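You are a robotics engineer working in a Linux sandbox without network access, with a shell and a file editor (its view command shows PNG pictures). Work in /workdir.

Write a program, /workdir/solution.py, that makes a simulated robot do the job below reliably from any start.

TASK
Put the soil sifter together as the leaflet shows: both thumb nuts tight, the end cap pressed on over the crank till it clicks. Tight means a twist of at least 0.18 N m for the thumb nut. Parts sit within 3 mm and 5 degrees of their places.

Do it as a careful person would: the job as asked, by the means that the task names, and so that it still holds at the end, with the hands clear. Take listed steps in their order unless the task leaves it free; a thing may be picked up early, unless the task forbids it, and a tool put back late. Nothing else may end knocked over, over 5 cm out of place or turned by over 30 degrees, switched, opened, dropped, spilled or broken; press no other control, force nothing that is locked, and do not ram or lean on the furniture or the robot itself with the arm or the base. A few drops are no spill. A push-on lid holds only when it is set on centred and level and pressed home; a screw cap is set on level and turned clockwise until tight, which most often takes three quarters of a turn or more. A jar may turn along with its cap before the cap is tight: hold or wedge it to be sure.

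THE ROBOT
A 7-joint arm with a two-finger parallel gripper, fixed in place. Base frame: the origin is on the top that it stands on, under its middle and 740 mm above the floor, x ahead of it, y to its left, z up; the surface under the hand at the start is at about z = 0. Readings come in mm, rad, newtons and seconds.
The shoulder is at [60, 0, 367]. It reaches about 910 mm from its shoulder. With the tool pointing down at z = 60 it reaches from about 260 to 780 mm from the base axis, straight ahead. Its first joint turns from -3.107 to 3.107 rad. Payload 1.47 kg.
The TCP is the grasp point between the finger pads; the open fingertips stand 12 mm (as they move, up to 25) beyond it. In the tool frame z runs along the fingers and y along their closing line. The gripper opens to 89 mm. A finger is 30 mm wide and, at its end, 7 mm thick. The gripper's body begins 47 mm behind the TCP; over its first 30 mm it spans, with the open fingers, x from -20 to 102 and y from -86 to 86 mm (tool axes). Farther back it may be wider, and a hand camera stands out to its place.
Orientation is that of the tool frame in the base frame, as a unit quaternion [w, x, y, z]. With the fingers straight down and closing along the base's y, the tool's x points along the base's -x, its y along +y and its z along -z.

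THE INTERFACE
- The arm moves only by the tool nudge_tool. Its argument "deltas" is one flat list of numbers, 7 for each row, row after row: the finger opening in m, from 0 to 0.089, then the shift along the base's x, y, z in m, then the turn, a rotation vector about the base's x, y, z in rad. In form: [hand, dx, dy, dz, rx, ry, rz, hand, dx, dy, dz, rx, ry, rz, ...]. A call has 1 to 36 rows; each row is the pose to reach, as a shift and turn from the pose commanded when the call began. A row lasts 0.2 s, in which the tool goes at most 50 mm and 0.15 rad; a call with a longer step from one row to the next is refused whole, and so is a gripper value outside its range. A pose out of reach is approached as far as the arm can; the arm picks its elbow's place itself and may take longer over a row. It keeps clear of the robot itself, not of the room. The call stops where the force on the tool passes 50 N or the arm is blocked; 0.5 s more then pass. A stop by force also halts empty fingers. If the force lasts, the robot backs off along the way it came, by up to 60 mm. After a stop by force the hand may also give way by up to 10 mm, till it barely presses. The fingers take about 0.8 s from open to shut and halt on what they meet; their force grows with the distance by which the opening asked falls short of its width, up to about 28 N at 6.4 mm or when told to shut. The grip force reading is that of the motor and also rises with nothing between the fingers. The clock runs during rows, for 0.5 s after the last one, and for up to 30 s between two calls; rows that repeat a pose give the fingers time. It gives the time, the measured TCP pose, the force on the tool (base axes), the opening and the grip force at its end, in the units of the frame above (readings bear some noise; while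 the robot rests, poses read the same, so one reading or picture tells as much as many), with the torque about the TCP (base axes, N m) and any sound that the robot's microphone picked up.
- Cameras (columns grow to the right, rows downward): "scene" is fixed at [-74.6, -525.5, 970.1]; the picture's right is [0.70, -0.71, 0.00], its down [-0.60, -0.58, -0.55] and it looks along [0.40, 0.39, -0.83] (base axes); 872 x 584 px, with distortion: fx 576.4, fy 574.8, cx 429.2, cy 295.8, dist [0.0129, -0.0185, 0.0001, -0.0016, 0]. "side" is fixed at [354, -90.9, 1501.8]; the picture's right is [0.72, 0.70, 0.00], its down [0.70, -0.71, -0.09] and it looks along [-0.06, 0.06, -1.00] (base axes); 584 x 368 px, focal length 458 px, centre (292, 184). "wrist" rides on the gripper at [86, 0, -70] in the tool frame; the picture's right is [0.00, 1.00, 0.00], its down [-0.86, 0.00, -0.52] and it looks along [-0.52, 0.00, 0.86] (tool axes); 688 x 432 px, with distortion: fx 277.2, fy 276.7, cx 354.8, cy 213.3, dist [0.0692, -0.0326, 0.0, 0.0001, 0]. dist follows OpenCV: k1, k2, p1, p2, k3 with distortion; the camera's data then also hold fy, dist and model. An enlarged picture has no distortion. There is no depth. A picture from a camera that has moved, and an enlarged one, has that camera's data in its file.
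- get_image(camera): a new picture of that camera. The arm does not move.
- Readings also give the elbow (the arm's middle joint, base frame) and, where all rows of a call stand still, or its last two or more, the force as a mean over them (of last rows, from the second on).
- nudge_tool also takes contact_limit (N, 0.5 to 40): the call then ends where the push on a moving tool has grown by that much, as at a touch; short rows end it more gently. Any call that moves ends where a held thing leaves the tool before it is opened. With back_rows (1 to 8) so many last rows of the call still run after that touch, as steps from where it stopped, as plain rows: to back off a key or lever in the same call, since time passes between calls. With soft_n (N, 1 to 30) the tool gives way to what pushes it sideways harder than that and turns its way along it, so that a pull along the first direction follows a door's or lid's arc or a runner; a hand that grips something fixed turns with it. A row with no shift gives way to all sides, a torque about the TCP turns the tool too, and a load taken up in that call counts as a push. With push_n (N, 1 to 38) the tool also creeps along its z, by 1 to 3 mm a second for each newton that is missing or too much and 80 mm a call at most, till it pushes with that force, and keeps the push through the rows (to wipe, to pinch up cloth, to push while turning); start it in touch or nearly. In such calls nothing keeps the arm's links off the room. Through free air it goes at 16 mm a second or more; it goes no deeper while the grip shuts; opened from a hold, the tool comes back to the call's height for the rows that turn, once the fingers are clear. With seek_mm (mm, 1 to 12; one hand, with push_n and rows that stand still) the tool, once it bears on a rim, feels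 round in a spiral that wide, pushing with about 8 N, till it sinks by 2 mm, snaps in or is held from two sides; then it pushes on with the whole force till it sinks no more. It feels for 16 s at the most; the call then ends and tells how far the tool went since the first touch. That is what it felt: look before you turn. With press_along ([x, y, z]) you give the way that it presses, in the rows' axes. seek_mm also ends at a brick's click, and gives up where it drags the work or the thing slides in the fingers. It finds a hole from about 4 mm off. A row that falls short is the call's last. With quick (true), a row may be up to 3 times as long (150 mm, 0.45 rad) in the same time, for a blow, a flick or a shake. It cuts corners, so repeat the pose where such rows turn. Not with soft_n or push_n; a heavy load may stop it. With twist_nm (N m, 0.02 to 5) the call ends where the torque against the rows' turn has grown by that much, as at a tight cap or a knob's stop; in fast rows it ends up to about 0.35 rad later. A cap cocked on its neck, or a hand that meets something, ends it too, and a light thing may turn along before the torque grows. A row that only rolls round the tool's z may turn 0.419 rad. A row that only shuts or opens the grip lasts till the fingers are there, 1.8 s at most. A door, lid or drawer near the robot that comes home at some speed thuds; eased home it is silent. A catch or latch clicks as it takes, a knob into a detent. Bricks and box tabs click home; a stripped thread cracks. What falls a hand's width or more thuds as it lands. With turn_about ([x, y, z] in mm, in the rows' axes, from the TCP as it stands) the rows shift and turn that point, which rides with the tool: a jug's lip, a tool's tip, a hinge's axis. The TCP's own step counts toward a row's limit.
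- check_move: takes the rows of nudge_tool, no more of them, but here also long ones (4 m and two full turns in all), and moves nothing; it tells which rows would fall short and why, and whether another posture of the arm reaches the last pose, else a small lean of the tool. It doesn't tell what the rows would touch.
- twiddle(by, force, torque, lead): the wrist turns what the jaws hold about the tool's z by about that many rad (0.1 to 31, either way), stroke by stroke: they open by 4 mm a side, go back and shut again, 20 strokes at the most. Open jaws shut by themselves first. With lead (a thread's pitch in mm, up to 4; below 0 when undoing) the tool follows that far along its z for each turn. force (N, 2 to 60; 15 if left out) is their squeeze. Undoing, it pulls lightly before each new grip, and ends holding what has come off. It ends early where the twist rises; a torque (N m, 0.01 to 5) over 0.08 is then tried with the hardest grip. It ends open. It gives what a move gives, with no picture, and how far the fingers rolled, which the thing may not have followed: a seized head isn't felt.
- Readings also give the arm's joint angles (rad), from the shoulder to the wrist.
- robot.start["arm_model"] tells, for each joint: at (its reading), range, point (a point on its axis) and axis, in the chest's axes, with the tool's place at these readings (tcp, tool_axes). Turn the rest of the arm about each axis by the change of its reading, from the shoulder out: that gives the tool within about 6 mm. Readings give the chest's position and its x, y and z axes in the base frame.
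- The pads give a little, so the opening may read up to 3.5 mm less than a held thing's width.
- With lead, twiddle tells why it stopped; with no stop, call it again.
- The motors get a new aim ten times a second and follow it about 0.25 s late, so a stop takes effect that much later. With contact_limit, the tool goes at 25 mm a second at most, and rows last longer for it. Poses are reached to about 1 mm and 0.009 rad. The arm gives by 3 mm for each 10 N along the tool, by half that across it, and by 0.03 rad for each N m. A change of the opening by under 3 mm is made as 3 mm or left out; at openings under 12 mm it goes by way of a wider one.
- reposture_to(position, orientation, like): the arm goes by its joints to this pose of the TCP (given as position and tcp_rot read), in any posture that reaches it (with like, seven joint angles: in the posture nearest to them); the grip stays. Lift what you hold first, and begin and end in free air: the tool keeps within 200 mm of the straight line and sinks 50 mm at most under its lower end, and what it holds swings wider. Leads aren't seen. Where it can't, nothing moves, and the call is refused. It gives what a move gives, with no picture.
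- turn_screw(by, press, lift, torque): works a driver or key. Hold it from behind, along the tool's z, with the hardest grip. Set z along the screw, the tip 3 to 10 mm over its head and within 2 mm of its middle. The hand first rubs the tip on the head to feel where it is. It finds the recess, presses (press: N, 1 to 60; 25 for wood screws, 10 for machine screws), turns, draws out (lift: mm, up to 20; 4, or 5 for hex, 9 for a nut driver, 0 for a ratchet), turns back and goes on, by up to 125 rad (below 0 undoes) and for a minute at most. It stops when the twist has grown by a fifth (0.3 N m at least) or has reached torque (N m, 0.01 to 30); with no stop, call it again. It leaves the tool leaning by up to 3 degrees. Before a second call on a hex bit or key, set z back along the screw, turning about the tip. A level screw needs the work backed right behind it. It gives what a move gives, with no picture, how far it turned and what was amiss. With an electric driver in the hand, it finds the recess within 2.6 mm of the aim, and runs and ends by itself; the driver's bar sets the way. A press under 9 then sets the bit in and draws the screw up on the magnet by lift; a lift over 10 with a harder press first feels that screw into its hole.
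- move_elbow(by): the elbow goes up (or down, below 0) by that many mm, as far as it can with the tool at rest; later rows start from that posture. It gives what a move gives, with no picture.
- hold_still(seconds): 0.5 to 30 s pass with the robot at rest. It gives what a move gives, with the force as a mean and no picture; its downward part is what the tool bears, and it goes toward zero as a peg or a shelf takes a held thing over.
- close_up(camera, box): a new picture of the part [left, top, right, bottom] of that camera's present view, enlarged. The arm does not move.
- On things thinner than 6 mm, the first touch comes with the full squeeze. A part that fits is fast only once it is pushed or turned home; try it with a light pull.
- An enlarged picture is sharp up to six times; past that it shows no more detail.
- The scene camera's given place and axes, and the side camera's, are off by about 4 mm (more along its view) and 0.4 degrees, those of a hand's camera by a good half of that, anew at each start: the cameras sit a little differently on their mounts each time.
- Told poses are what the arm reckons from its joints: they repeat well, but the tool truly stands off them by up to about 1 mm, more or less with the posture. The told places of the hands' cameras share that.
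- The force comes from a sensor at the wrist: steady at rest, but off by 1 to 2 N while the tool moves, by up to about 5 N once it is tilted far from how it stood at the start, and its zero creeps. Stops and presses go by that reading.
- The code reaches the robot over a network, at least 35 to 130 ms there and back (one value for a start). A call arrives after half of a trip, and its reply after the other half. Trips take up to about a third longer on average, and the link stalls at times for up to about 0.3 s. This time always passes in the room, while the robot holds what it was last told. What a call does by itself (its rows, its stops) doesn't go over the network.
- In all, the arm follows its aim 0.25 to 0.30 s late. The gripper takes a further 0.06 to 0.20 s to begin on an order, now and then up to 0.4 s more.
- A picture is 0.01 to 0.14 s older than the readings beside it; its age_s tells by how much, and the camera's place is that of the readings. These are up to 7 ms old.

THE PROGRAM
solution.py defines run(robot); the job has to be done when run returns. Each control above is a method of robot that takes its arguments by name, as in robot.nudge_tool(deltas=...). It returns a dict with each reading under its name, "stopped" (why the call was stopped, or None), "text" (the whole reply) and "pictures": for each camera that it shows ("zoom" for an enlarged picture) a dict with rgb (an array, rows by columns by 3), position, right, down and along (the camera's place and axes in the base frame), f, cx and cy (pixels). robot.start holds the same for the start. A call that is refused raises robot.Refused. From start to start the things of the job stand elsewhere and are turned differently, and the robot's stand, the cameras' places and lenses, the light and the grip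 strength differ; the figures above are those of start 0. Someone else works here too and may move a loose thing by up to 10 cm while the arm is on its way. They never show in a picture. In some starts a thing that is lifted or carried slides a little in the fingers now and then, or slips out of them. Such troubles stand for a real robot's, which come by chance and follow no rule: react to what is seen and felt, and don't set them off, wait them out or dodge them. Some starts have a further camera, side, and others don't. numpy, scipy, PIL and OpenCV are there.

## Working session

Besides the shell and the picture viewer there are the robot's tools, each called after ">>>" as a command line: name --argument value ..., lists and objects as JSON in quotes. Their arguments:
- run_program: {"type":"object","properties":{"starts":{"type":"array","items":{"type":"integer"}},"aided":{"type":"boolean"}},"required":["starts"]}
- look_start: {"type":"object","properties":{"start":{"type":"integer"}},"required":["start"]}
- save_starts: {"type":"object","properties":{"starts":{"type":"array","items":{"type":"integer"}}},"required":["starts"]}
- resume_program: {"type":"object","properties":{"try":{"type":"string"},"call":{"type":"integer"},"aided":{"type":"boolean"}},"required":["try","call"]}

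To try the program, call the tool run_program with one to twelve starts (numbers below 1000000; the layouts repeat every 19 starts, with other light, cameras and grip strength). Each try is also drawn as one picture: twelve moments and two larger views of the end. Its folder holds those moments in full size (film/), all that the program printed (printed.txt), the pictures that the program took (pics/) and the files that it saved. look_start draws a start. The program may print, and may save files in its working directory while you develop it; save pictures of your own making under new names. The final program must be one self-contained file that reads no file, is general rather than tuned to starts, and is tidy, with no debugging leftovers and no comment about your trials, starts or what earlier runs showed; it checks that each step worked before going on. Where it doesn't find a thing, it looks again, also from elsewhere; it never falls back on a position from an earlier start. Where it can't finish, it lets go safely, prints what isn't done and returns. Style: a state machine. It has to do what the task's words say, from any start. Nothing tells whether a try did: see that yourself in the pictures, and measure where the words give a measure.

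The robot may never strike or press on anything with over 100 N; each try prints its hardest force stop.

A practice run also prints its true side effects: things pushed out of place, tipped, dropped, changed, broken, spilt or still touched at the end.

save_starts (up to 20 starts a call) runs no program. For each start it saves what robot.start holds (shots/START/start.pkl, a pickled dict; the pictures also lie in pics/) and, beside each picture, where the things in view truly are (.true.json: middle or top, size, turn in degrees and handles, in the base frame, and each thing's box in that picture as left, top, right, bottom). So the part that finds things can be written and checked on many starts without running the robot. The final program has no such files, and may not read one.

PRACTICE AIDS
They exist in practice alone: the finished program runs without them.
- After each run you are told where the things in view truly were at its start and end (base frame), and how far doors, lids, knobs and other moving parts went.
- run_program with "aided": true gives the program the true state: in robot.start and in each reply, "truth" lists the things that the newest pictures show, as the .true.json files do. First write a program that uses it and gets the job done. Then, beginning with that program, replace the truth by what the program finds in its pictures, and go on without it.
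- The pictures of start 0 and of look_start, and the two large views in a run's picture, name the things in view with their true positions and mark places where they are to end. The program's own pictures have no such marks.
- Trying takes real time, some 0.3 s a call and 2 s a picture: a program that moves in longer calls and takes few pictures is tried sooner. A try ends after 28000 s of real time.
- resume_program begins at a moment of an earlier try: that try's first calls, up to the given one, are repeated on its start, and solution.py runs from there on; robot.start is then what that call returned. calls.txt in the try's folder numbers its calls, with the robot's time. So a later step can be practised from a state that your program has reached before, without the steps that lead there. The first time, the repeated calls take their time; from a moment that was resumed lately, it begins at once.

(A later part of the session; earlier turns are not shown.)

>>> run_program --starts '[0,1,3,4,5,7,11,12,14,18]' --aided true

```text
start 0: the program ran to its end; ended at 692 s after 407 calls; force stops 0; side effects: none; picture: runs/019_start0/film.png
truly, at the start (base frame, mm): sifter stand middle [327.0, 6.0, 68.0], turned 15.0 degrees; sifter drum middle [223.0, 224.0, 35.0], turned -85.0 degrees; blue mesh middle [416.0, 366.0, 19.0], turned 81.0 degrees; red paddle middle [406.0, -353.0, 21.0], turned -69.0 degrees; green bridge middle [171.0, -312.0, 26.0], turned -93.0 degrees; crank middle [330.0, -292.0, 30.0], turned -37.0 degrees; thumb nut middle [334.0, -403.0, 17.0], turned 123.0 degrees; thumb nut middle [282.0, -485.0, 14.0], turned 2.0 degrees; yellow end cap middle [285.0, -349.0, 17.0], turned 48.0 degrees; sifter leaflet middle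 [590.0, -12.0, 133.0], turned -91.0 degrees; right sifter parts board middle [291.0, -319.0, 19.0], turned -93.0 degrees
truly, at the end (base frame, mm): sifter stand middle [327.0, 6.0, 68.0], turned 15.0 degrees; sifter drum middle [327.0, 5.0, 84.0], turned -105.0 degrees; blue mesh middle [328.0, 5.0, 81.0], turned 163.0 degrees; red paddle middle [327.0, 6.0, 121.0], turned -165.0 degrees; green bridge middle [327.0, 6.0, 123.0], turned 15.0 degrees; crank middle [330.0, -292.0, 30.0], turned -37.0 degrees; thumb nut middle [386.0, 211.0, 17.0], turned 15.0 degrees; thumb nut middle [282.0, -485.0, 14.0], turned 2.0 degrees; yellow end cap middle [285.0, -349.0, 17.0], turned 48.0 degrees; left sifter parts board middle [290.0, 292.0, 5.0], turned -85.0 degrees; sifter leaflet middle [590.0, -12.0, 133.0], turned -91.0 degrees; potted snake plant middle [603.0, 535.0, 289.0], turned 90.0 degrees; yellow cloth middle [398.0, 598.0, 25.0], its own corners [[466.0, 662.0, 1.0], [411.0, 578.0, 1.0], [316.0, 466.0, 1.0], [359.0, 691.0, 4.0]], 25% lying open
405 setback: found no way to carry the thumb nut
405 setback: found no way to carry the thumb nut
460 setback: found no way to carry the thumb nut
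460 setback: found no way to carry the thumb nut
518 setback: found no way to carry the thumb nut
518 setback: found no way to carry the thumb nut
576 setback: found no way to carry the thumb nut
576 setback: found no way to carry the thumb nut
662 setback: found no way to carry the thumb nut
671 setback: found no way to carry the thumb nut
Not done: thumb nut, thumb nut, crank, end cap (found no way to carry the thumb nut).

start 1: the program ran to its end; ended at 838 s after 518 calls; force stops 0; side effects: none; picture: runs/019_start1/film.png
truly, at the start (base frame, mm): sifter stand middle [326.0, -118.0, 68.0], turned -24.0 degrees; sifter drum middle [237.0, 116.0, 35.0], turned -84.0 degrees; blue mesh middle [432.0, 247.0, 19.0], turned 84.0 degrees; red paddle middle [439.0, -387.0, 52.0], turned -169.0 degrees; green bridge middle [200.0, -425.0, 26.0], turned -90.0 degrees; crank middle [499.0, -511.0, 16.0], turned -60.0 degrees; thumb nut middle [280.0, -364.0, 17.0], turned 139.0 degrees; thumb nut middle [289.0, -472.0, 17.0], turned 46.0 degrees; yellow end cap middle [315.0, -538.0, 17.0], turned 144.0 degrees; right sifter parts board middle [320.0, -425.0, 19.0], turned -90.0 degrees
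truly, at the end (base frame, mm): sifter stand middle [326.0, -118.0, 68.0], turned -24.0 degrees; sifter drum middle [327.0, -118.0, 84.0], turned 96.0 degrees; blue mesh middle [327.0, -118.0, 81.0], turned -20.0 degrees; red paddle middle [327.0, -118.0, 121.0], turned -25.0 degrees; green bridge middle [327.0, -119.0, 123.0], turned -24.0 degrees; crank middle [499.0, -511.0, 16.0], turned -60.0 degrees; thumb nut middle [320.0, -335.0, 17.0], turned -45.0 degrees; thumb nut middle [289.0, -472.0, 17.0], turned 46.0 degrees; yellow end cap middle [315.0, -538.0, 17.0], turned 144.0 degrees; right sifter parts board middle [320.0, -425.0, 19.0], turned -90.0 degrees; sifter leaflet middle [594.0, -117.0, 133.0], turned -90.0 degrees
196 setback: found no way to carry the drum
214 setback: found no way to carry the drum
450 setback: found no way to carry the thumb nut
450 setback: found no way to carry the thumb nut
529 setback: found no way to carry the thumb nut
529 setback: found no way to carry the thumb nut
588 setback: found no way to carry the thumb nut
588 setback: found no way to carry the thumb nut
643 setback: found no way to carry the thumb nut
643 setback: found no way to carry the thumb nut
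708 setback: found no way to carry the thumb nut
784 setback: the thumb nut does not go in
Not done: thumb nut, thumb nut, crank, end cap (the thumb nut does not go in).

start 3: the program ran to its end; ended at 704 s after 450 calls; force stops 0; side effects: none; picture: runs/019_start3/film.png
truly, at the start (base frame, mm): sifter stand middle [432.0, 39.0, 68.0], turned -142.0 degrees; sifter drum middle [230.0, 121.0, 35.0], turned -45.0 degrees; blue mesh middle [305.0, 345.0, 19.0], turned -85.0 degrees; red paddle middle [663.0, -123.0, 52.0], turned -106.0 degrees; green bridge middle [583.0, -301.0, 26.0], turned -45.0 degrees; crank middle [847.0, -243.0, 30.0], turned -151.0 degrees; thumb nut middle [763.0, -71.0, 12.0], turned -7.0 degrees; thumb nut middle [677.0, -277.0, 17.0], turned 0.0 degrees; yellow end cap middle [707.0, -205.0, 17.0], turned -138.0 degrees; sifter leaflet middle [643.0, 196.0, 133.0], turned -45.0 degrees; left sifter parts board middle [237.0, 216.0, 5.0], turned -45.0 degrees
truly, at the end (base frame, mm): sifter stand middle [431.0, 40.0, 68.0], turned -142.0 degrees; sifter drum middle [431.0, 40.0, 84.0], turned -22.0 degrees; blue mesh middle [431.0, 39.0, 81.0], turned -151.0 degrees; red paddle middle [430.0, 40.0, 121.0], turned 38.0 degrees; green bridge middle [431.0, 40.0, 123.0], turned 38.0 degrees; crank middle [412.0, 64.0, 159.0], turned 128.0 degrees; thumb nut middle [357.0, -18.0, 144.0], turned 53.0 degrees; thumb nut middle [505.0, 98.0, 144.0], turned 142.0 degrees; yellow end cap middle [430.0, 41.0, 163.0], turned 17.0 degrees; sifter leaflet middle [643.0, 196.0, 133.0], turned -45.0 degrees; left sifter parts board middle [237.0, 216.0, 5.0], turned -45.0 degrees
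The sifter is put together: both nuts are tight and the cap has clicked on.

start 4: the program ran to its end; ended at 762 s after 521 calls; force stops 0; side effects: cs keeper is still touched; picture: runs/019_start4/film.png
truly, at the start (base frame, mm): sifter stand middle [325.0, -119.0, 68.0], turned 74.0 degrees; sifter drum middle [248.0, 123.0, 35.0], turned -90.0 degrees; blue mesh middle [402.0, 257.0, 19.0], turned -90.0 degrees; red paddle middle [385.0, -422.0, 52.0], turned -17.0 degrees; green bridge middle [200.0, -425.0, 26.0], turned -90.0 degrees; crank middle [372.0, -533.0, 30.0], turned -14.0 degrees; thumb nut middle [487.0, -383.0, 13.0], turned 99.0 degrees; thumb nut middle [490.0, -428.0, 10.0], turned -69.0 degrees; yellow end cap middle [280.0, -500.0, 17.0], turned -90.0 degrees; right sifter parts board middle [320.0, -425.0, 19.0], turned -90.0 degrees; sifter leaflet middle [590.0, -120.0, 133.0], turned -90.0 degrees
truly, at the end (base frame, mm): sifter stand middle [325.0, -119.0, 68.0], turned 74.0 degrees; sifter drum middle [326.0, -120.0, 84.0], turned -106.0 degrees; blue mesh middle [327.0, -120.0, 81.0], turned -41.0 degrees; red paddle middle [323.0, -119.0, 122.0], turned 74.0 degrees; green bridge middle [324.0, -119.0, 123.0], turned 74.0 degrees; crank middle [292.0, -109.0, 157.0], turned 164.0 degrees; thumb nut middle [299.0, -210.0, 144.0], turned -150.0 degrees; thumb nut middle [350.0, -29.0, 144.0], turned 0.0 degrees; yellow end cap middle [321.0, -335.0, 77.0], turned -96.0 degrees; right sifter parts board middle [320.0, -425.0, 19.0], turned -90.0 degrees; sifter leaflet middle [590.0, -120.0, 133.0], turned -90.0 degrees
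646 setback: the cap does not click
752 setback: the cap does not click
^^^^^^^^^^^^^^^^^^^^^^^^^^^^^^^
  File "solution.py", line 805, in nudge
    self.rows([(move * s, roll * s) for s in shares], **options)
    ~~~~~~~~~^^^^^^^^^^^^^^^^^^^^^^^^^^^^^^^^^^^^^^^^^^^^^^^^^^^
  File "solution.py", line 796, in rows
    self.note(self.robot.nudge_tool(deltas=deltas, **options))
              ~~~~~~~~~~~~~~~~~~~~~^^^^^^^^^^^^^^^^^^^^^^^^^^
  File "solution.py", line 1983, in f
    if S['t'] > SIM_CAP or time.time() - T0 > REAL_CAP: raise RuntimeError('dev cap')
                                                        ^^^^^^^^^^^^^^^^^^^^^^^^^^^^^
RuntimeError: dev cap

start 5: the program ran to its end; ended at 637 s after 411 calls; force stops 0; side effects: none; picture: runs/019_start5/film.png
truly, at the start (base frame, mm): sifter stand middle [276.0, -92.0, 68.0], turned 89.0 degrees; sifter drum middle [233.0, 138.0, 35.0], turned -87.0 degrees; blue mesh middle [398.0, 303.0, 19.0], turned -170.0 degrees; red paddle middle [437.0, -406.0, 21.0], turned -40.0 degrees; green bridge middle [194.0, -380.0, 26.0], turned -88.0 degrees; crank middle [341.0, -474.0, 30.0], turned -162.0 degrees; thumb nut middle [298.0, -297.0, 17.0], turned -52.0 degrees; thumb nut middle [432.0, -481.0, 17.0], turned 156.0 degrees; yellow end cap middle [340.0, -356.0, 17.0], turned -81.0 degrees; sifter leaflet middle [593.0, -60.0, 133.0], turned -90.0 degrees; right sifter parts board middle [313.0, -376.0, 19.0], turned -88.0 degrees
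truly, at the end (base frame, mm): sifter stand middle [276.0, -92.0, 68.0], turned 89.0 degrees; sifter drum middle [277.0, -93.0, 84.0], turned -150.0 degrees; blue mesh middle [277.0, -93.0, 81.0], turned 106.0 degrees; red paddle middle [277.0, -93.0, 121.0], turned 88.0 degrees; green bridge middle [276.0, -93.0, 123.0], turned 89.0 degrees; crank middle [308.0, -93.0, 159.0], turned -2.0 degrees; thumb nut middle [275.0, -186.0, 144.0], turned -107.0 degrees; thumb nut middle [277.0, 2.0, 144.0], turned -135.0 degrees; yellow end cap middle [279.0, -93.0, 164.0], turned -106.0 degrees; sifter leaflet middle [593.0, -60.0, 133.0], turned -90.0 degrees; right sifter parts board middle [313.0, -376.0, 19.0], turned -88.0 degrees; left sifter parts board middle [301.0, 204.0, 5.0], turned -87.0 degrees
The sifter is put together: both nuts are tight and the cap has clicked on.

start 7: the program ran to its end; ended at 788 s after 540 calls; force stops 0; side effects: none; picture: runs/019_start7/film.png
truly, at the start (base frame, mm): sifter stand middle [335.0, -116.0, 68.0], turned 83.0 degrees; sifter drum middle [222.0, 111.0, 35.0], turned -89.0 degrees; blue mesh middle [460.0, 230.0, 18.0], turned -118.0 degrees; red paddle middle [406.0, -412.0, 52.0], turned -16.0 degrees; green bridge middle [179.0, -407.0, 26.0], turned -92.0 degrees; crank middle [324.0, -487.0, 30.0], turned -173.0 degrees; thumb nut middle [311.0, -410.0, 17.0], turned 176.0 degrees; thumb nut middle [443.0, -567.0, 17.0], turned -4.0 degrees; yellow end cap middle [285.0, -542.0, 17.0], turned -34.0 degrees; sifter leaflet middle [593.0, -139.0, 133.0], turned -91.0 degrees; left sifter parts board middle [293.0, 173.0, 5.0], turned -89.0 degrees
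truly, at the end (base frame, mm): sifter stand middle [335.0, -116.0, 68.0], turned 83.0 degrees; sifter drum middle [336.0, -117.0, 84.0], turned 24.0 degrees; blue mesh middle [336.0, -117.0, 81.0], turned -6.0 degrees; red paddle middle [335.0, -116.0, 121.0], turned 79.0 degrees; green bridge middle [335.0, -116.0, 123.0], turned -97.0 degrees; crank middle [306.0, -111.0, 160.0], turned 169.0 degrees; thumb nut middle [323.0, -209.0, 144.0], turned 158.0 degrees; thumb nut middle [346.0, -23.0, 144.0], turned 157.0 degrees; yellow end cap middle [334.0, -116.0, 163.0], turned -13.0 degrees; sifter leaflet middle [593.0, -139.0, 133.0], turned -91.0 degrees; left sifter parts board middle [293.0, 173.0, 5.0], turned -89.0 degrees; right sifter parts board middle [299.0, -412.0, 19.0], turned -92.0 degrees
591 setback: the end cap does not go in
667 setback: the end cap does not go in
The sifter is put together: both nuts are tight and the cap has clicked on.

start 11: the program ran to its end; ended at 965 s after 612 calls; force stops 0; side effects: cs crank is still touched; cs keeper is still touched; picture: runs/019_start11/film.png
truly, at the start (base frame, mm): sifter stand middle [361.0, -212.0, 68.0], turned -96.0 degrees; sifter drum middle [228.0, 32.0, 35.0], turned -92.0 degrees; blue mesh middle [455.0, 161.0, 19.0], turned -174.0 degrees; red paddle middle [301.0, -686.0, 13.0], turned 111.0 degrees; green bridge middle [176.0, -523.0, 26.0], turned -87.0 degrees; crank middle [489.0, -622.0, 16.0], turned 66.0 degrees; thumb nut middle [453.0, -476.0, 17.0], turned 150.0 degrees; thumb nut middle [286.0, -456.0, 17.0], turned 47.0 degrees; yellow end cap middle [313.0, -547.0, 17.0], turned 177.0 degrees; right sifter parts board middle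 [296.0, -516.0, 19.0], turned -87.0 degrees
truly, at the end (base frame, mm): sifter stand middle [361.0, -212.0, 68.0], turned -96.0 degrees; sifter drum middle [361.0, -212.0, 84.0], turned 25.0 degrees; blue mesh middle [361.0, -212.0, 81.0], turned -30.0 degrees; red paddle middle [361.0, -211.0, 121.0], turned 86.0 degrees; green bridge middle [361.0, -211.0, 123.0], turned -96.0 degrees; crank middle [332.0, -209.0, 160.0], turned 176.0 degrees; thumb nut middle [371.0, -118.0, 144.0], turned -111.0 degrees; thumb nut middle [350.0, -305.0, 144.0], turned 10.0 degrees; yellow end cap middle [361.0, -211.0, 165.0], turned -19.0 degrees; sifter leaflet middle [595.0, -243.0, 133.0], turned -89.0 degrees; left sifter parts board middle [302.0, 91.0, 5.0], turned -92.0 degrees; right sifter parts board middle [296.0, -516.0, 19.0], turned -87.0 degrees
208 setback: found no way to carry the drum
208 setback: found no way to carry the drum
261 setback: the part slipped from the fingers
347 setback: found no way to carry the mesh
401 setback: the part slipped from the fingers
471 setback: the part slipped from the fingers
943 setback: the cap does not click
^^^^^^^^^^^^^^^^^^^^^^^^^^^^^^^
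  File "solution.py", line 805, in nudge
    self.rows([(move * s, roll * s) for s in shares], **options)
    ~~~~~~~~~^^^^^^^^^^^^^^^^^^^^^^^^^^^^^^^^^^^^^^^^^^^^^^^^^^^
  File "solution.py", line 796, in rows
    self.note(self.robot.nudge_tool(deltas=deltas, **options))
              ~~~~~~~~~~~~~~~~~~~~~^^^^^^^^^^^^^^^^^^^^^^^^^^
  File "solution.py", line 1983, in f
    if S['t'] > SIM_CAP or time.time() - T0 > REAL_CAP: raise RuntimeError('dev cap')
                                                        ^^^^^^^^^^^^^^^^^^^^^^^^^^^^^
RuntimeError: dev cap

start 12: the program ran to its end; ended at 673 s after 413 calls; force stops 0; side effects: none; picture: runs/019_start12/film.png
truly, at the start (base frame, mm): sifter stand middle [332.0, -76.0, 68.0], turned 150.0 degrees; sifter drum middle [238.0, 177.0, 35.0], turned -91.0 degrees; blue mesh middle [428.0, 242.0, 19.0], turned -174.0 degrees; red paddle middle [394.0, -319.0, 53.0], turned -93.0 degrees; green bridge middle [185.0, -372.0, 26.0], turned -93.0 degrees; crank middle [348.0, -484.0, 30.0], turned -80.0 degrees; thumb nut middle [320.0, -344.0, 17.0], turned -47.0 degrees; thumb nut middle [294.0, -394.0, 17.0], turned 175.0 degrees; yellow end cap middle [492.0, -499.0, 8.0], turned -160.0 degrees; right sifter parts board middle [305.0, -379.0, 19.0], turned -93.0 degrees; sifter leaflet middle [590.0, -70.0, 133.0], turned -90.0 degrees
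truly, at the end (base frame, mm): sifter stand middle [332.0, -76.0, 68.0], turned 151.0 degrees; sifter drum middle [332.0, -75.0, 84.0], turned 150.0 degrees; blue mesh middle [332.0, -75.0, 81.0], turned -84.0 degrees; red paddle middle [332.0, -75.0, 121.0], turned -30.0 degrees; green bridge middle [333.0, -76.0, 123.0], turned -30.0 degrees; crank middle [348.0, -484.0, 30.0], turned -80.0 degrees; thumb nut middle [414.0, -122.0, 144.0], turned -74.0 degrees; thumb nut middle [401.0, 206.0, 17.0], turned -90.0 degrees; yellow end cap middle [492.0, -499.0, 8.0], turned -160.0 degrees; left sifter parts board middle [312.0, 238.0, 5.0], turned -91.0 degrees; sifter leaflet middle [590.0, -70.0, 133.0], turned -90.0 degrees; potted snake plant middle [602.0, 485.0, 289.0], turned 90.0 degrees; yellow cloth middle [397.0, 548.0, 25.0], its own corners [[465.0, 613.0, 1.0], [411.0, 528.0, 1.0], [316.0, 416.0, 1.0], [359.0, 641.0, 4.0]], 25% lying open
387 setback: found no way to carry the thumb nut
387 setback: found no way to carry the thumb nut
445 setback: found no way to carry the thumb nut
445 setback: found no way to carry the thumb nut
510 setback: found no way to carry the thumb nut
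510 setback: found no way to carry the thumb nut
579 setback: found no way to carry the thumb nut
579 setback: found no way to carry the thumb nut
653 setback: found no way to carry the thumb nut
653 setback: found no way to carry the thumb nut
Not done: thumb nut, crank, end cap (found no way to carry the thumb nut).

start 14: the program ran to its end; ended at 824 s after 582 calls; force stops 0; side effects: cs keeper is still touched; picture: runs/019_start14/film.png
truly, at the start (base frame, mm): sifter stand middle [325.0, 78.0, 68.0], turned 75.0 degrees; sifter drum middle [212.0, 333.0, 35.0], turned -89.0 degrees; blue mesh middle [449.0, 450.0, 18.0], turned -174.0 degrees; red paddle middle [324.0, -204.0, 52.0], turned 29.0 degrees; green bridge middle [200.0, -225.0, 26.0], turned -90.0 degrees; crank middle [295.0, -90.0, 30.0], turned -15.0 degrees; thumb nut middle [348.0, -336.0, 17.0], turned 138.0 degrees; thumb nut middle [288.0, -344.0, 17.0], turned -124.0 degrees; yellow end cap middle [458.0, -396.0, 10.0], turned -2.0 degrees; left sifter parts board middle [283.0, 396.0, 5.0], turned -89.0 degrees; sifter leaflet middle [590.0, 80.0, 133.0], turned -90.0 degrees; potted snake plant middle [602.0, 635.0, 289.0], turned 90.0 degrees
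truly, at the end (base frame, mm): sifter stand middle [325.0, 78.0, 68.0], turned 75.0 degrees; sifter drum middle [326.0, 78.0, 84.0], turned 135.0 degrees; blue mesh middle [326.0, 79.0, 81.0], turned -52.0 degrees; red paddle middle [324.0, 79.0, 122.0], turned -104.0 degrees; green bridge middle [324.0, 78.0, 123.0], turned -105.0 degrees; crank middle [293.0, 86.0, 158.0], turned 165.0 degrees; thumb nut middle [349.0, 168.0, 144.0], turned -150.0 degrees; thumb nut middle [300.0, -13.0, 144.0], turned -31.0 degrees; yellow end cap middle [326.0, 74.0, 176.0], turned 180.0 degrees; sifter leaflet middle [590.0, 80.0, 133.0], turned -90.0 degrees; right sifter parts board middle [320.0, -225.0, 19.0], turned -90.0 degrees; left sifter parts board middle [283.0, 396.0, 5.0], turned -89.0 degrees
616 setback: the cap does not click
685 setback: the end cap does not go in
799 setback: the end cap does not go in
^^^^^^^^^^^^^^^^^^^^^^^^^^^^^^^
  File "solution.py", line 805, in nudge
    self.rows([(move * s, roll * s) for s in shares], **options)
    ~~~~~~~~~^^^^^^^^^^^^^^^^^^^^^^^^^^^^^^^^^^^^^^^^^^^^^^^^^^^
  File "solution.py", line 796, in rows
    self.note(self.robot.nudge_tool(deltas=deltas, **options))
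              ~~~~~~~~~~~~~~~~~~~~~^^^^^^^^^^^^^^^^^^^^^^^^^^
  File "solution.py", line 1983, in f
    if S['t'] > SIM_CAP or time.time() - T0 > REAL_CAP: raise RuntimeError('dev cap')
                                                        ^^^^^^^^^^^^^^^^^^^^^^^^^^^^^
RuntimeError: dev cap

start 18: the program ran to its end; ended at 741 s after 416 calls; force stops 0; side effects: none; picture: runs/019_start18/film.png
truly, at the start (base frame, mm): sifter stand middle [314.0, -59.0, 68.0], turned -16.0 degrees; sifter drum middle [210.0, 174.0, 35.0], turned -93.0 degrees; blue mesh middle [436.0, 254.0, 19.0], turned 110.0 degrees; red paddle middle [405.0, -310.0, 53.0], turned -90.0 degrees; green bridge middle [200.0, -375.0, 26.0], turned -90.0 degrees; crank middle [434.0, -510.0, 33.0], turned 116.0 degrees; thumb nut middle [470.0, -338.0, 17.0], turned -104.0 degrees; thumb nut middle [287.0, -288.0, 17.0], turned 67.0 degrees; yellow end cap middle [351.0, -367.0, 17.0], turned 9.0 degrees; right sifter parts board middle [320.0, -375.0, 19.0], turned -90.0 degrees
truly, at the end (base frame, mm): sifter stand middle [314.0, -59.0, 68.0], turned -16.0 degrees; sifter drum middle [314.0, -59.0, 84.0], turned 104.0 degrees; blue mesh middle [315.0, -60.0, 81.0], turned 31.0 degrees; red paddle middle [314.0, -59.0, 121.0], turned 164.0 degrees; green bridge middle [315.0, -58.0, 123.0], turned -16.0 degrees; crank middle [434.0, -510.0, 33.0], turned 116.0 degrees; thumb nut middle [375.0, 230.0, 17.0], turned -15.0 degrees; thumb nut middle [287.0, -288.0, 17.0], turned 67.0 degrees; yellow end cap middle [351.0, -367.0, 17.0], turned 9.0 degrees; left sifter parts board middle [285.0, 232.0, 5.0], turned -93.0 degrees; yellow cloth middle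 [398.0, 548.0, 25.0], its own corners [[466.0, 612.0, 1.0], [411.0, 528.0, 1.0], [316.0, 416.0, 1.0], [359.0, 641.0, 4.0]], 25% lying open; potted snake plant middle [603.0, 485.0, 289.0], turned 90.0 degrees; sifter leaflet middle [590.0, -70.0, 133.0], turned -90.0 degrees
421 setback: found no way to carry the thumb nut
421 setback: found no way to carry the thumb nut
502 setback: found no way to carry the thumb nut
502 setback: found no way to carry the thumb nut
576 setback: found no way to carry the thumb nut
576 setback: found no way to carry the thumb nut
655 setback: found no way to carry the thumb nut
655 setback: found no way to carry the thumb nut
710 setback: found no way to carry the thumb nut
710 setback: found no way to carry the thumb nut
Not done: thumb nut, thumb nut, crank, end cap (found no way to carry the thumb nut).
```

```bash
cd /workdir/runs; grep -n "" 019_start0/log.txt | sed -n '/PICK thumb nut/,$p' | head -50 | cut -c1-220; echo; grep -n -B6 -A12 "no way to carry the drum" 019_start1/log.txt | cut -c1-220 | head -70
```

```text
112:[ 380.0 #226] PICK thumb nut q [ 0.1 -0.6 -0.1  2.8 -0.1  0.9 -0.2] real 525
113:[ 380.0 #226]   grasp direct True w 29 open 55.0 lean 0 cam [ 0.74 -0.67 -0.  ] at [ 335. -403.   35.] slide [0. 0. 0.] 0.5s
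114:[ 385.5 #230]   fit thumb nut v59 score 0.93 moved [0.  0.1 0.1] at [ 334.9 -403.    16.4] yaw 17.8 tilt 0.1 | err [ 0.9  0.  -0.6] true yaw 123.0 tilt 0
115:[ 395.1 #236] INSERT thumb nut q [-1.   0.4  0.1  2.2 -0.   0.5 -0.2] real 536
116:[ 405.0 #237]    REFUSED reposture_to it found no way there; nothing moved
117:[ 405.0 #237]    REFUSED reposture_to it found no way there; nothing moved
118:[ 405.0 #237]    REFUSED reposture_to it found no way there; nothing moved
119:[ 405.0 #237]    REFUSED reposture_to it found no way there; nothing moved
120:[ 405.0 #237]   travel False to [237. -19. 221.] 8.8s
121:[ 405.0 #237] SETBACK found no way to carry the thumb nut
122:[ 405.0 #237] RECOVER thumb nut q [-2.5  0.1  1.8  2.6 -1.2  0.2  0.8] real 564
123:[ 405.0 #237] INSERT thumb nut q [-2.5  0.1  1.8  2.6 -1.2  0.2  0.8] real 564
124:[ 405.0 #237]    REFUSED reposture_to it found no way there; nothing moved
125:[ 405.0 #237]    REFUSED reposture_to it found no way there; nothing moved
126:[ 405.0 #237]    REFUSED reposture_to it found no way there; nothing moved
127:[ 405.0 #237]    REFUSED reposture_to it found no way there; nothing moved
128:[ 405.0 #237]   travel False to [237. -19. 221.] 2.4s
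129:[ 405.0 #237] SETBACK found no way to carry the thumb nut
130:[ 405.0 #237] RECOVER thumb nut q [-2.5  0.1  1.8  2.6 -1.2  0.2  0.8] real 571
131:[ 405.0 #237] SET_DOWN thumb nut q [-2.5  0.1  1.8  2.6 -1.2  0.2  0.8] real 571
132:[ 411.1 #239]   held v60 score 0.85/0.85 slid [ 0.2  0.4 -0.4] [-0.1  0.1  0.1] at [ 448.6 -238.9  194.2] yaw 43.4 tilt 29.2 | err [ 0.6  0.1 -0.8] true yaw 151.0 tilt 29
133:[ 416.3 #242]   held v61 score 0.86/0.86 slid [ 0.1  0.  -0.1] [ 0.  0. -0.] at [387.5 210.4  86.8] yaw 30.0 tilt 0.2 | err [ 0.5 -0.6 -0.2] true yaw 135.0 tilt 0
134:[ 422.2 #245]      nudge [ -0.55  -0.17 -11.47] [-0. -0.  0.] pos [386.9, 210.0, 36.0] F [-0.6, -0.1, -0.1] Tz 0.01 open 28.2 stopped in row 8: the force on the tool  
135:[ 426.4 #249] FIND thumb nut q [ 0.   0.3  0.5  2.5 -0.4  0.4  1.4] real 589
136:[ 435.4 #256]   guess thumb nut half 77 contrast 0.77 at [385. 209.  22.] 1.6s
137:[ 435.4 #256]   locate thumb nut v63 score 0.88 1.4s at [385.8 210.   16.6] yaw 119.7 tilt 0.1 | err [ 0.8  0.  -0.4] true yaw 135.0 tilt 0
138:[ 435.4 #256] PICK thumb nut q [ 0.6  0.1  0.   2.6 -0.   0.5 -1.8] real 602
139:[ 435.4 #256]   grasp direct True w 29 open 55.0 lean 0 cam [ 0.  1. -0.] at [386. 210.  36.] slide [0. 0. 0.] 1.1s
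140:[ 443.7 #260]   fit thumb nut v64 score 0.89 moved [-0.   0.3 -0.1] at [385.8 210.3  16.6] yaw 119.6 tilt 0.1 | err [ 0.8  0.3 -0.4] true yaw 135.0 tilt 0
141:[ 453.7 #266] INSERT thumb nut q [ 0.6  0.2 -0.1  2.6  0.   0.4 -1. ] real 615
142:[ 459.7 #267]    REFUSED reposture_to it found no way there; nothing moved
143:[ 459.7 #267]    REFUSED reposture_to it found no way there; nothing moved
144:[ 459.7 #267]    REFUSED reposture_to it found no way there; nothing moved
145:[ 459.7 #267]   travel False to [237. -18. 220.] 5.4s
146:[ 459.7 #267] SETBACK found no way to carry the thumb nut
147:[ 459.7 #267] RECOVER thumb nut q [ 1.5 -0.5 -1.2  2.6  0.8  0.2  0. ] real 635
148:[ 459.7 #267] INSERT thumb nut q [ 1.5 -0.5 -1.2  2.6  0.8  0.2  0. ] real 635
149:[ 459.7 #267]    REFUSED reposture_to it found no way there; nothing moved
150:[ 459.7 #267]    REFUSED reposture_to it found no way there; nothing moved
151:[ 459.7 #267]    REFUSED reposture_to it found no way there; nothing moved
152:[ 459.7 #267]   travel False to [237. -18. 220.] 2.7s
153:[ 459.7 #267] SETBACK found no way to carry the thumb nut
154:[ 459.7 #267] RECOVER thumb nut q [ 1.5 -0.5 -1.2  2.6  0.8  0.2  0. ] real 642
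155:[ 459.7 #267] SET_DOWN thumb nut q [ 1.5 -0.5 -1.2  2.6  0.8  0.2  0. ] real 642
156:[ 466.4 #269]   held v65 score 0.87/0.87 slid [-0.4 -0.1 -0.2] [-0.2  0.1 -0.2] at [496.7 199.7 280.1] yaw -7.5 tilt 47.6 | err [ 0.7 -1.3  0.1] true yaw 5.0 tilt 48
157:[ 469.6 #272]   held v66 score 0.82/0.82 slid [0. 0. 0.] [-0.   0.1  0. ] at [387.3 210.5  87.2] yaw 0.1 tilt 0.2 | err [ 1.3 -0.5  0.2] true yaw 15.0 tilt 0
158:[ 475.6 #275]      nudge [ -0.01  -0.17 -11.47] [0. 0. 0.] pos [388.4, 210.3, 36.2] F [-0.5, -0.3, -0.2] Tz 0.01 open 28.2 stopped in row 8: the force on the tool  
159:[ 480.0 #279] FIND thumb nut q [ 1.2  0.3 -0.5  2.5  0.4  0.4  0.8] real 657
160:[ 489.0 #286]   guess thumb nut half 77 contrast 0.79 at [387. 211.  17.] 1.6s
161:[ 489.0 #286]   locate thumb nut v68 score 0.89 1.4s at [386.8 211.4  16. ] yaw 0.4 tilt 0.0 | err [ 0.8 -0.6 -1. ] true yaw 15.0 tilt 0

41-[ 196.2 #105] INSERT drum q [ 1.7  0.3 -1.3  2.7 -2.5 -0.5  0.8] real 343
42-[ 196.2 #105]    REFUSED reposture_to it found no way there; nothing moved
43-[ 196.2 #105]    REFUSED reposture_to it found no way there; nothing moved
44-[ 196.2 #105]    REFUSED reposture_to it found no way there; nothing moved
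45-[ 196.2 #105]    REFUSED reposture_to it found no way there; nothing moved
46-[ 196.2 #105]   travel False to [ 326. -120.  229.] 10.0s
47:[ 196.2 #105] SETBACK found no way to carry the drum
48-[ 196.2 #105] RECOVER drum q [ 1.7  0.3 -1.3  2.7 -2.5 -0.5  0.8] real 362
49-[ 210.0 #106] INSERT drum q [ 2.4  0.4 -2.   2.6 -2.6 -0.7  0.9] real 365
50-[ 214.1 #107]    REFUSED reposture_to it found no way there; nothing moved
51-[ 214.1 #107]    REFUSED reposture_to it found no way there; nothing moved
52-[ 214.1 #107]    REFUSED reposture_to it found no way there; nothing moved
53-[ 214.1 #107]    REFUSED reposture_to it found no way there; nothing moved
54-[ 214.1 #107]   travel False to [ 326. -120.  229.] 4.1s
55:[ 214.1 #107] SETBACK found no way to carry the drum
56-[ 214.1 #107] RECOVER drum q [ 1.7  0.1 -1.4  2.6 -2.1 -0.4  0.8] real 376
57-[ 214.1 #107] SET_DOWN drum q [ 1.7  0.1 -1.4  2.6 -2.1 -0.4  0.8] real 376
58-[ 217.2 #109]   held v24 score 0.73/0.73 slid [ 0.2  0.4 -0.1] [-0.1 -0.2  0.3] at [368.4 205.5 170.5] yaw 4.5 tilt 24.0 | err [-0.6 -0.5 -0.5] true yaw -111.0 tilt 24
59-[ 220.3 #112]   held v25 score 0.74/0.74 slid [ 0.  -0.1 -0.1] [ 0.1  0.  -0.1] at [275.2 150.4 105.3] yaw 0.3 tilt 0.2 | err [ 0.2 -0.6  0.3] true yaw -120.0 tilt 1
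60-[ 226.7 #115]      nudge [  0.01   0.21 -12.32] [ 0. -0.  0.] pos [275.9, 152.9, 50.9] F [0.1, 0.4, -2.4] Tz 0.01 open 12.0 stopped in row 9: the force on the tool  
61-[ 231.2 #119] FIND drum q [ 1.5  0.4 -1.1  2.5 -2.3 -0.5  1.3] real 392
62-[ 242.8 #128]   guess drum half 141 contrast 0.44 at [276. 151.  35.] 0.6s
63-[ 242.8 #128]   locate drum v27 score 0.73 0.6s at [275.8 151.4  34.3] yaw -0.0 tilt 0.2 | err [-0.2 -0.6 -0.7] true yaw -120.0 tilt 0
64-[ 242.8 #128] PICK drum q [ 0.1 -0.3  0.2  2.9  0.1  0.6  1. ] real 401
65-[ 242.8 #128]   grasp direct True w 12 open 38.0 lean 0 cam [ 0.5   0.87 -0.  ] at [276. 151.  50.] slide [0. 0. 0.] 0.8s
66-[ 250.0 #132]   fit drum v28 score 0.72 moved [0.  0.4 0.5] at [275.9 151.9  34.8] yaw -0.0 tilt 0.4 | err [-0.1 -0.1 -0.2] true yaw -120.0 tilt 0
67-[ 259.8 #138] INSERT drum q [ 0.3 -0.2  0.4  3.   0.2  0.3 -0.5] real 414
```

```bash
cd /workdir/runs; sed -n '/PICK crank/,$p' 019_start4/log.txt | cut -c1-200 | head -90
```

```text
[ 530.9 #335] PICK crank q [-0.6 -0.4 -0.1  2.7 -0.1  0.8 -1.7] real 663
[ 530.9 #335]   grasp direct True w 22 open 48.0 lean 8 cam [-0.96  0.23  0.14] at [ 345. -527.   37.] slide [0. 0. 0.] 0.0s
[ 542.0 #342]   fit crank v78 score 0.72 moved [-0.3  0.1  0.2] at [ 371.5 -533.2   30.3] yaw -13.3 tilt 8.3 | err [-0.5 -0.2  0.3] true yaw -14.0 tilt 8
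[ 552.1 #348] INSERT crank q [-0.7  0.8 -0.4  1.5  0.2  1.   2.2] real 678
[ 560.2 #354]   held v79 score 0.75/0.75 slid [-0.3  0.2 -0.1] [-0.2  1.2 -0.5] at [ 295.1 -112.2  238.2] yaw 163.5 tilt 1.1 | err [ 0.1 -1.2 -0.8] true yaw 162.0 tilt 0
[ 560.2 #354]   fit stand v80 score 0.69 moved [-1.  -0.2 -0.4] at [ 323.8 -119.8   67.6] yaw 74.8 tilt 0.1 | err [-1.2 -0.8 -0.4] true yaw 74.0 tilt 0
[ 560.2 #354]   fit paddle v81 score 0.69 moved [1.3 0.2 0. ] at [ 323.7 -119.8  120.7] yaw -106.5 tilt 0.5 | err [-0.3 -0.8 -0.3] true yaw 73.0 tilt 0
[ 563.6 #357]   held v82 score 0.68/0.74 slid [ 0.1  0.1 -0.3] [-0.2 -1.3  0.4] at [ 297.6 -111.5  204. ] yaw 163.0 tilt 1.1 | err [ 0.6 -0.5  0. ] true yaw 162.0 tilt 1
[ 563.6 #357]   fit stand v83 score 0.71 moved [ 0.5 -0.8 -1.5] at [ 324.2 -120.7   66.5] yaw 73.7 tilt 0.1 | err [-0.8 -1.7 -1.5] true yaw 74.0 tilt 0
[ 563.6 #357]   fit paddle v84 score 0.65 moved [-0.6  1.4  0.1] at [ 323.4 -119.3  119.7] yaw -106.7 tilt 0.5 | err [-0.6 -0.3 -1.3] true yaw 73.0 tilt 0
[ 570.5 #360]      nudge [  0.     0.   -47.02] [0. 0. 0.] pos [324.4, -118.7, 164.8] F [-0.2, -0.1, 0.7] Tz -0.01 open 22.0 stopped in row 19: the force on the tool 
[ 570.5 #360]   felt down: off [ 0.8 -0.3  1.9]
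[ 570.5 #360] RELEASE crank q [-0.  -0.3 -0.5  2.9 -0.2  0.6  0.1] real 704
[ 574.7 #363] CHECK crank q [-0.1 -0.6 -0.4  2.8 -0.2  0.9  0.1] real 708
[ 577.1 #366]   fit stand v85 score 0.78 moved [-0.5  0.9 -0.4] at [ 323.8 -119.7   67.6] yaw 74.8 tilt 0.2 | err [-1.2 -0.7 -0.4] true yaw 74.0 tilt 0
[ 578.4 #368]   fit crank v86 score 0.58 moved [-1.6 -0.8 -0.6] at [ 295.9 -110.2  160.3] yaw 162.6 tilt 1.0 | err [ 0.9 -1.2  1.3] true yaw 163.0 tilt 5
[ 578.4 #368]   sits [ 0.2  1.9 -0.6] tilt 0.9
[ 578.4 #368] PICK end cap q [-0.1 -0.6 -0.4  2.8 -0.2  0.9  0.1] real 711
[ 578.4 #368]   grasp direct True w 20 open 46.0 lean 0 cam [-0.44 -0.9  -0.  ] at [ 281. -500.   36.] slide [0. 0. 0.] 0.8s
[ 587.5 #375]   fit end cap v87 score 0.97 moved [-0.5 -0.6  0. ] at [ 280.3 -500.4   16.6] yaw 123.4 tilt 0.2 | err [ 0.3 -0.4 -0.4] true yaw -90.0 tilt 0
[ 597.6 #381] INSERT end cap q [-0.3  0.9 -0.9  1.9  0.9  0.9  0.3] real 725
[ 603.0 #385]   held v88 score 0.81/0.81 slid [-0.   0.3  0.2] [ 0.3 -0.3  0.1] at [ 322.6 -117.9  226.4] yaw 134.6 tilt 0.0 | err [-0.4 -0.9 -0.6] true yaw -79.0 tilt 0
[ 603.0 #385]   fit stand v89 score 0.77 moved [ 0.2 -0.1 -0.1] at [ 323.9 -119.9   67.9] yaw 74.4 tilt 0.0 | err [-1.1 -0.9 -0.1] true yaw 74.0 tilt 0
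[ 603.0 #385]   fit paddle v90 score 0.66 moved [ 2.   0.3 -0.1] at [ 323.4 -118.7  121. ] yaw -105.5 tilt 2.1 | err [ 0.4  0.3 -0. ] true yaw 73.0 tilt 2
[ 606.3 #388]   held v91 score 0.88/0.88 slid [ 0.3  0.  -0.3] [-0. -0.  0.] at [ 321.9 -119.4  192.5] yaw 134.6 tilt 0.0 | err [-0.1 -1.4  0.5] true yaw -79.0 tilt 0
[ 606.3 #388]   fit stand v92 score 0.40 moved [ 0.1  1.4 -0. ] at [ 324.  -118.5   68. ] yaw 74.1 tilt 0.0 | err [-1.   0.5 -0. ] true yaw 74.0 tilt 0
[ 606.3 #388]   fit paddle v93 score 0.60 moved [ 0.4 -0.3  0. ] at [ 323.6 -118.6  121. ] yaw -105.7 tilt 2.4 | err [ 0.6  0.4 -0. ] true yaw 73.0 tilt 2
[ 611.3 #391]   felt down: off [ 0.2 -0.3 -0. ]
[ 614.6 #394]      nudge [ 0.    0.   -6.18] [0. 0. 0.] pos [324.1, -119.0, 183.3] F [0.1, 0.6, 0.5] Tz 0.0 open 19.6 stopped in row 3: the force on the tool  
[ 614.6 #394]   felt down: off [-0.2 -0.2  0.3]
[ 614.6 #394] PRESS end cap q [-0.3 -0.4 -0.1  2.9 -0.1  0.6  1.5] real 760
[ 615.8 #395]      nudge [0.  0.  1.5] [0. 0. 0.] pos [324.0, -118.9, 184.7] F [0.2, 0.2, -0.2] Tz -0.01 open 19.6  
[ 617.0 #396]      nudge [ 0.   0.  -0.8] [0. 0. 0.] pos [323.7, -118.8, 183.6] F [0.1, 0.1, -0.1] Tz -0.01 open 19.6  
[ 618.2 #397]      nudge [ 0.01 -0.   -0.8 ] [0. 0. 0.] pos [323.7, -118.8, 183.6] F [0.1, 0.1, -0.1] Tz -0.01 open 19.6  
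[ 619.4 #398]      nudge [ 0.01  0.   -0.8 ] [0. 0. 0.] pos [324.0, -118.9, 183.4] F [0.5, -0.2, 2.4] Tz -0.01 open 19.6  
[ 620.6 #399]      nudge [ 0.05 -0.01 -0.8 ] [0. 0. 0.] pos [324.4, -119.2, 183.2] F [-0.5, 0.2, 5.2] Tz 0.0 open 19.6  
[ 621.8 #400]      nudge [-0.07  0.03 -0.8 ] [0. 0. 0.] pos [324.4, -119.2, 183.2] F [0.1, 0.4, 5.3] Tz 0.0 open 19.6  
[ 623.0 #401]      nudge [-0.03  0.02 -0.8 ] [0. 0. 0.] pos [324.3, -119.4, 183.2] F [-0.3, 1.3, 7.3] Tz -0.01 open 19.6  
[ 624.2 #402]      nudge [-0.03  0.14 -0.8 ] [0. 0. 0.] pos [324.9, -119.1, 183.2] F [-2.4, -0.1, 10.4] Tz -0.01 open 19.6  
[ 625.4 #403]      nudge [-0.3  -0.03 -0.8 ] [0. 0. 0.] pos [324.9, -119.4, 183.2] F [-2.6, 1.6, 12.8] Tz -0.01 open 19.6  
[ 626.6 #404]      nudge [-0.31  0.17 -0.8 ] [0. 0. 0.] pos [324.7, -119.3, 183.1] F [-2.1, 0.9, 14.2] Tz -0.01 open 19.6  
[ 627.8 #405]      nudge [-0.28  0.09 -0.8 ] [0. 0. 0.] pos [324.7, -119.3, 183.1] F [-2.2, 1.0, 14.1] Tz -0.01 open 19.6  
[ 629.0 #406]      nudge [-0.27  0.09 -0.8 ] [0. 0. 0.] pos [324.8, -119.4, 183.1] F [-2.7, 1.2, 16.4] Tz -0.01 open 19.6  
[ 630.2 #407]      nudge [-0.33  0.12 -0.8 ] [0. 0. 0.] pos [324.8, -119.4, 182.9] F [-3.3, 1.6, 18.4] Tz -0.01 open 19.6  
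[ 631.4 #408]      nudge [-0.43  0.16 -0.8 ] [0. 0. 0.] pos [324.5, -119.1, 182.9] F [-2.9, 0.4, 18.0] Tz 0.0 open 19.6  
[ 632.6 #409]      nudge [-0.33  0.01 -0.8 ] [0. 0. 0.] pos [324.6, -119.5, 182.5] F [-2.9, 1.9, 18.9] Tz -0.01 open 19.6  
[ 633.8 #410]      nudge [-0.34  0.21 -0.8 ] [0. 0. 0.] pos [324.6, -119.0, 181.5] F [-3.0, 0.3, 19.2] Tz -0.01 open 19.6  
[ 635.0 #411]      nudge [-0.38  0.05 -0.8 ] [0. 0. 0.] pos [324.3, -119.0, 181.3] F [-1.7, 0.9, 19.2] Tz -0.01 open 19.6  
[ 636.2 #412]      nudge [-0.21  0.06 -0.8 ] [0. 0. 0.] pos [324.5, -119.0, 180.3] F [-1.2, 0.4, 19.4] Tz -0.01 open 19.6  
[ 637.4 #413]      nudge [-0.16  0.05 -0.8 ] [0. 0. 0.] pos [324.5, -119.1, 179.9] F [-1.8, 0.8, 21.1] Tz -0.01 open 19.6  
[ 638.6 #414]      nudge [-0.2   0.08 -0.8 ] [0. 0. 0.] pos [324.6, -119.1, 179.9] F [-2.1, 0.9, 22.1] Tz -0.01 open 19.6  
[ 639.8 #415]      nudge [-0.25  0.1  -0.8 ] [0. 0. 0.] pos [324.4, -119.2, 179.8] F [-3.2, 1.4, 24.1] Tz -0.01 open 19.6  
[ 641.0 #416]      nudge [-0.38  0.15 -0.8 ] [0. 0. 0.] pos [324.3, -119.3, 179.7] F [-2.6, 2.2, 26.7] Tz -0.01 open 19.6  
[ 642.2 #417]      nudge [-0.29  0.26 -0.8 ] [0. 0. 0.] pos [324.3, -119.1, 179.7] F [-2.2, 0.3, 26.0] Tz -0.01 open 19.6  
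[ 643.4 #418]      nudge [-0.3 -0.  -0.8] [0. 0. 0.] pos [324.3, -119.0, 179.7] F [-3.6, 0.5, 28.6] Tz 0.0 open 19.6  
[ 644.6 #419]      nudge [-0.42  0.   -0.8 ] [0. 0. 0.] pos [324.2, -119.1, 179.6] F [-2.6, 0.9, 30.1] Tz -0.01 open 19.6  
[ 646.4 #420]      nudge [0.  0.  9.1] [0. 0. 0.] pos [322.3, -118.5, 179.8] F [2.2, -0.5, 9.4] Tz -0.01 open 19.6  
[ 646.4 #420] SETBACK the cap does not click
[ 646.4 #420] RECOVER end cap q [-0.3 -0.4 -0.1  2.9 -0.1  0.6  1.5] real 961
[ 649.8 #421] INSERT end cap q [-0.3 -0.6 -0.1  2.8 -0.1  0.9  1.5] real 971
[ 652.0 #424]   held v94 score 0.79/0.83 slid [-1.1 -0.  -2.4] [-0.1 -0.2  0.1] at [ 321.8 -117.8  228.9] yaw 134.0 tilt 0.3 | err [-0.2  0.2 -1.1] true yaw -82.0 tilt 0
[ 652.0 #424]   fit stand v95 score 0.66 moved [ 2.  -0.2 -1. ] at [ 326.1 -120.3   67. ] yaw 73.3 tilt 0.2 | err [ 1.1 -1.3 -1. ] true yaw 74.0 tilt 0
[ 652.0 #424]   fit paddle v96 score 0.34 moved [-0.3 -1.2 -0. ] at [ 326.2 -120.   120.1] yaw -107.0 tilt 1.6 | err [ 3.2 -1.  -1.9] true yaw 73.0 tilt 7
[ 655.6 #427]   held v97 score 0.89/0.89 slid [ 0.8  0.  -0.8] [-0.1 -0.1  0.1] at [ 324.  -119.3  192.7] yaw 133.4 tilt 0.4 | err [ 0.  -0.3 -0.3] true yaw -83.0 tilt 0
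[ 655.6 #427]   fit stand v98 score 0.51 moved [-2.1 -2.  -0. ] at [ 323.8 -122.1   68. ] yaw 73.5 tilt 0.0 | err [-1.2 -3.1 -0. ] true yaw 74.0 tilt 0
[ 655.6 #427]   fit paddle v99 score 0.40 moved [-1.8 -1.8 -0. ] at [ 321.3 -123.1  121. ] yaw -107.0 tilt 3.0 | err [-1.7 -4.1 -1. ] true yaw 73.0 tilt 7
[ 661.1 #430]      nudge [  0.    0.  -25.2] [0. 0. 0.] pos [320.4, -122.8, 188.6] F [0.1, -0.3, 0.7] Tz -0.01 open 19.6 stopped in row 11: the force on the tool 
[ 662.2 #432]   held v100 score 0.91/0.91 slid [ 0.4 -0.  -0.3] [-0.1  0.1  0.1] at [ 320.4 -123.9  173.3] yaw 133.8 tilt 0.3 | err [-0.6 -0.9  0.3] true yaw -82.0 tilt 0
[ 666.4 #436]      nudge [ 0.   0.  -8.9] [0. 0. 0.] pos [318.8, -123.6, 188.6] F [0.2, 0.2, 0.9] Tz -0.01 open 19.6 stopped in row 4: the force on the tool  
[ 670.6 #440]      nudge [ 0.  0. -9.] [0. 0. 0.] pos [320.5, -122.3, 188.4] F [0.2, 0.2, 0.8] Tz -0.01 open 19.6 stopped in row 4: the force on the tool  
[ 674.9 #444]      nudge [ 0.   0.  -8.4] [0. 0. 0.] pos [318.7, -123.1, 188.5] F [0.3, 0.5, 0.8] Tz -0.01 open 19.6 stopped in row 4: the force on the tool  
[ 679.3 #448]      nudge [ 0.    0.   -8.51] [0. 0. 0.] pos [321.0, -123.1, 188.5] F [0.4, -0.2, 0.9] Tz -0.01 open 19.6 stopped in row 4: the force on the tool  
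[ 680.4 #450]   held v101 score 0.91/0.91 slid [ 0.1  0.  -0.1] [-0.  -0.   0.1] at [ 319.4 -124.   173.3] yaw 133.2 tilt 0.5 | err [-0.6 -1.   0.3] true yaw -83.0 tilt 0
[ 684.6 #454]      nudge [ 0.    0.   -8.99] [0. 0. 0.] pos [319.4, -125.5, 188.6] F [0.1, 0.2, 0.9] Tz -0.01 open 19.6 stopped in row 4: the force on the tool  
[ 689.1 #458]      nudge [ 0.   0.  -8.3] [0. 0. 0.] pos [321.3, -120.5, 188.4] F [0.4, -0.1, 0.6] Tz -0.01 open 19.6 stopped in row 4: the force on the tool  
[ 693.6 #462]      nudge [ 0.   0.  -8.4] [0. 0. 0.] pos [318.0, -123.2, 188.5] F [0.9, 0.0, 0.9] Tz -0.01 open 19.6 stopped in row 4: the force on the tool  
[ 697.8 #466]      nudge [ 0.    0.   -8.79] [0. 0. 0.] pos [320.4, -121.1, 188.6] F [0.2, 0.2, 0.8] Tz 0.0 open 19.6 stopped in row 3: the force on the tool  
[ 698.9 #468]   held v102 score 0.91/0.91 slid [ 0.1  0.  -0.1] [-0.   0.   0.1] at [ 320.6 -122.7  173.4] yaw 133.2 tilt 0.3 | err [-0.4 -0.7  0.4] true yaw -83.0 tilt 0
[ 703.1 #472]      nudge [ 0.    0.   -9.12] [0. 0. 0.] pos [319.9, -123.9, 188.4] F [0.2, 0.2, 0.5] Tz -0.01 open 19.6 stopped in row 4: the force on the tool  
[ 707.4 #476]      nudge [ 0.    0.   -8.61] [0. 0. 0.] pos [319.5, -120.8, 188.6] F [0.2, 0.2, 0.7] Tz -0.01 open 19.6 stopped in row 4: the force on the tool  
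[ 711.7 #480]      nudge [ 0.    0.   -8.81] [0. 0. 0.] pos [318.2, -126.0, 188.8] F [0.2, 0.3, 0.5] Tz -0.01 open 19.6 stopped in row 3: the force on the tool  
[ 716.4 #484]   felt down: off [ 0.9  3.1 -0.2]
[ 719.9 #487]      nudge [ 0.    0.   -6.01] [0. 0. 0.] pos [324.2, -120.8, 180.2] F [0.5, 0.7, 0.9] Tz 0.0 open 19.6 stopped in row 3: the force on the tool  
[ 719.9 #487]   felt down: off [ 0.5 -0.2  0.7]
[ 719.9 #487] PRESS end cap q [-0.3 -0.3 -0.1  2.9 -0.1  0.6  1.5] real 1117
[ 721.1 #488]      nudge [0.  0.  1.5] [0. 0. 0.] pos [323.8, -120.7, 181.3] F [0.3, 0.4, -0.3] Tz -0.01 open 19.6  
[ 722.3 #489]      nudge [ 0.   0.  -0.8] [0. 0. 0.] pos [323.9, -120.8, 180.7] F [0.5, 0.3, 0.5] Tz -0.01 open 19.6  
[ 723.6 #490]      nudge [ 0.03  0.   -0.8 ] [0. 0. 0.] pos [324.1, -120.7, 180.2] F [0.9, 0.6, 1.6] Tz -0.01 open 19.6  
[ 724.8 #491]      nudge [ 0.06  0.02 -0.8 ] [0. 0. 0.] pos [324.3, -120.5, 180.0] F [0.9, 0.4, 2.3] Tz -0.01 open 19.6  
[ 726.0 #492]      nudge [ 0.06  0.03 -0.8 ] [0. 0. 0.] pos [325.0, -120.7, 179.8] F [0.7, 1.1, 4.4] Tz -0.01 open 19.6  
```

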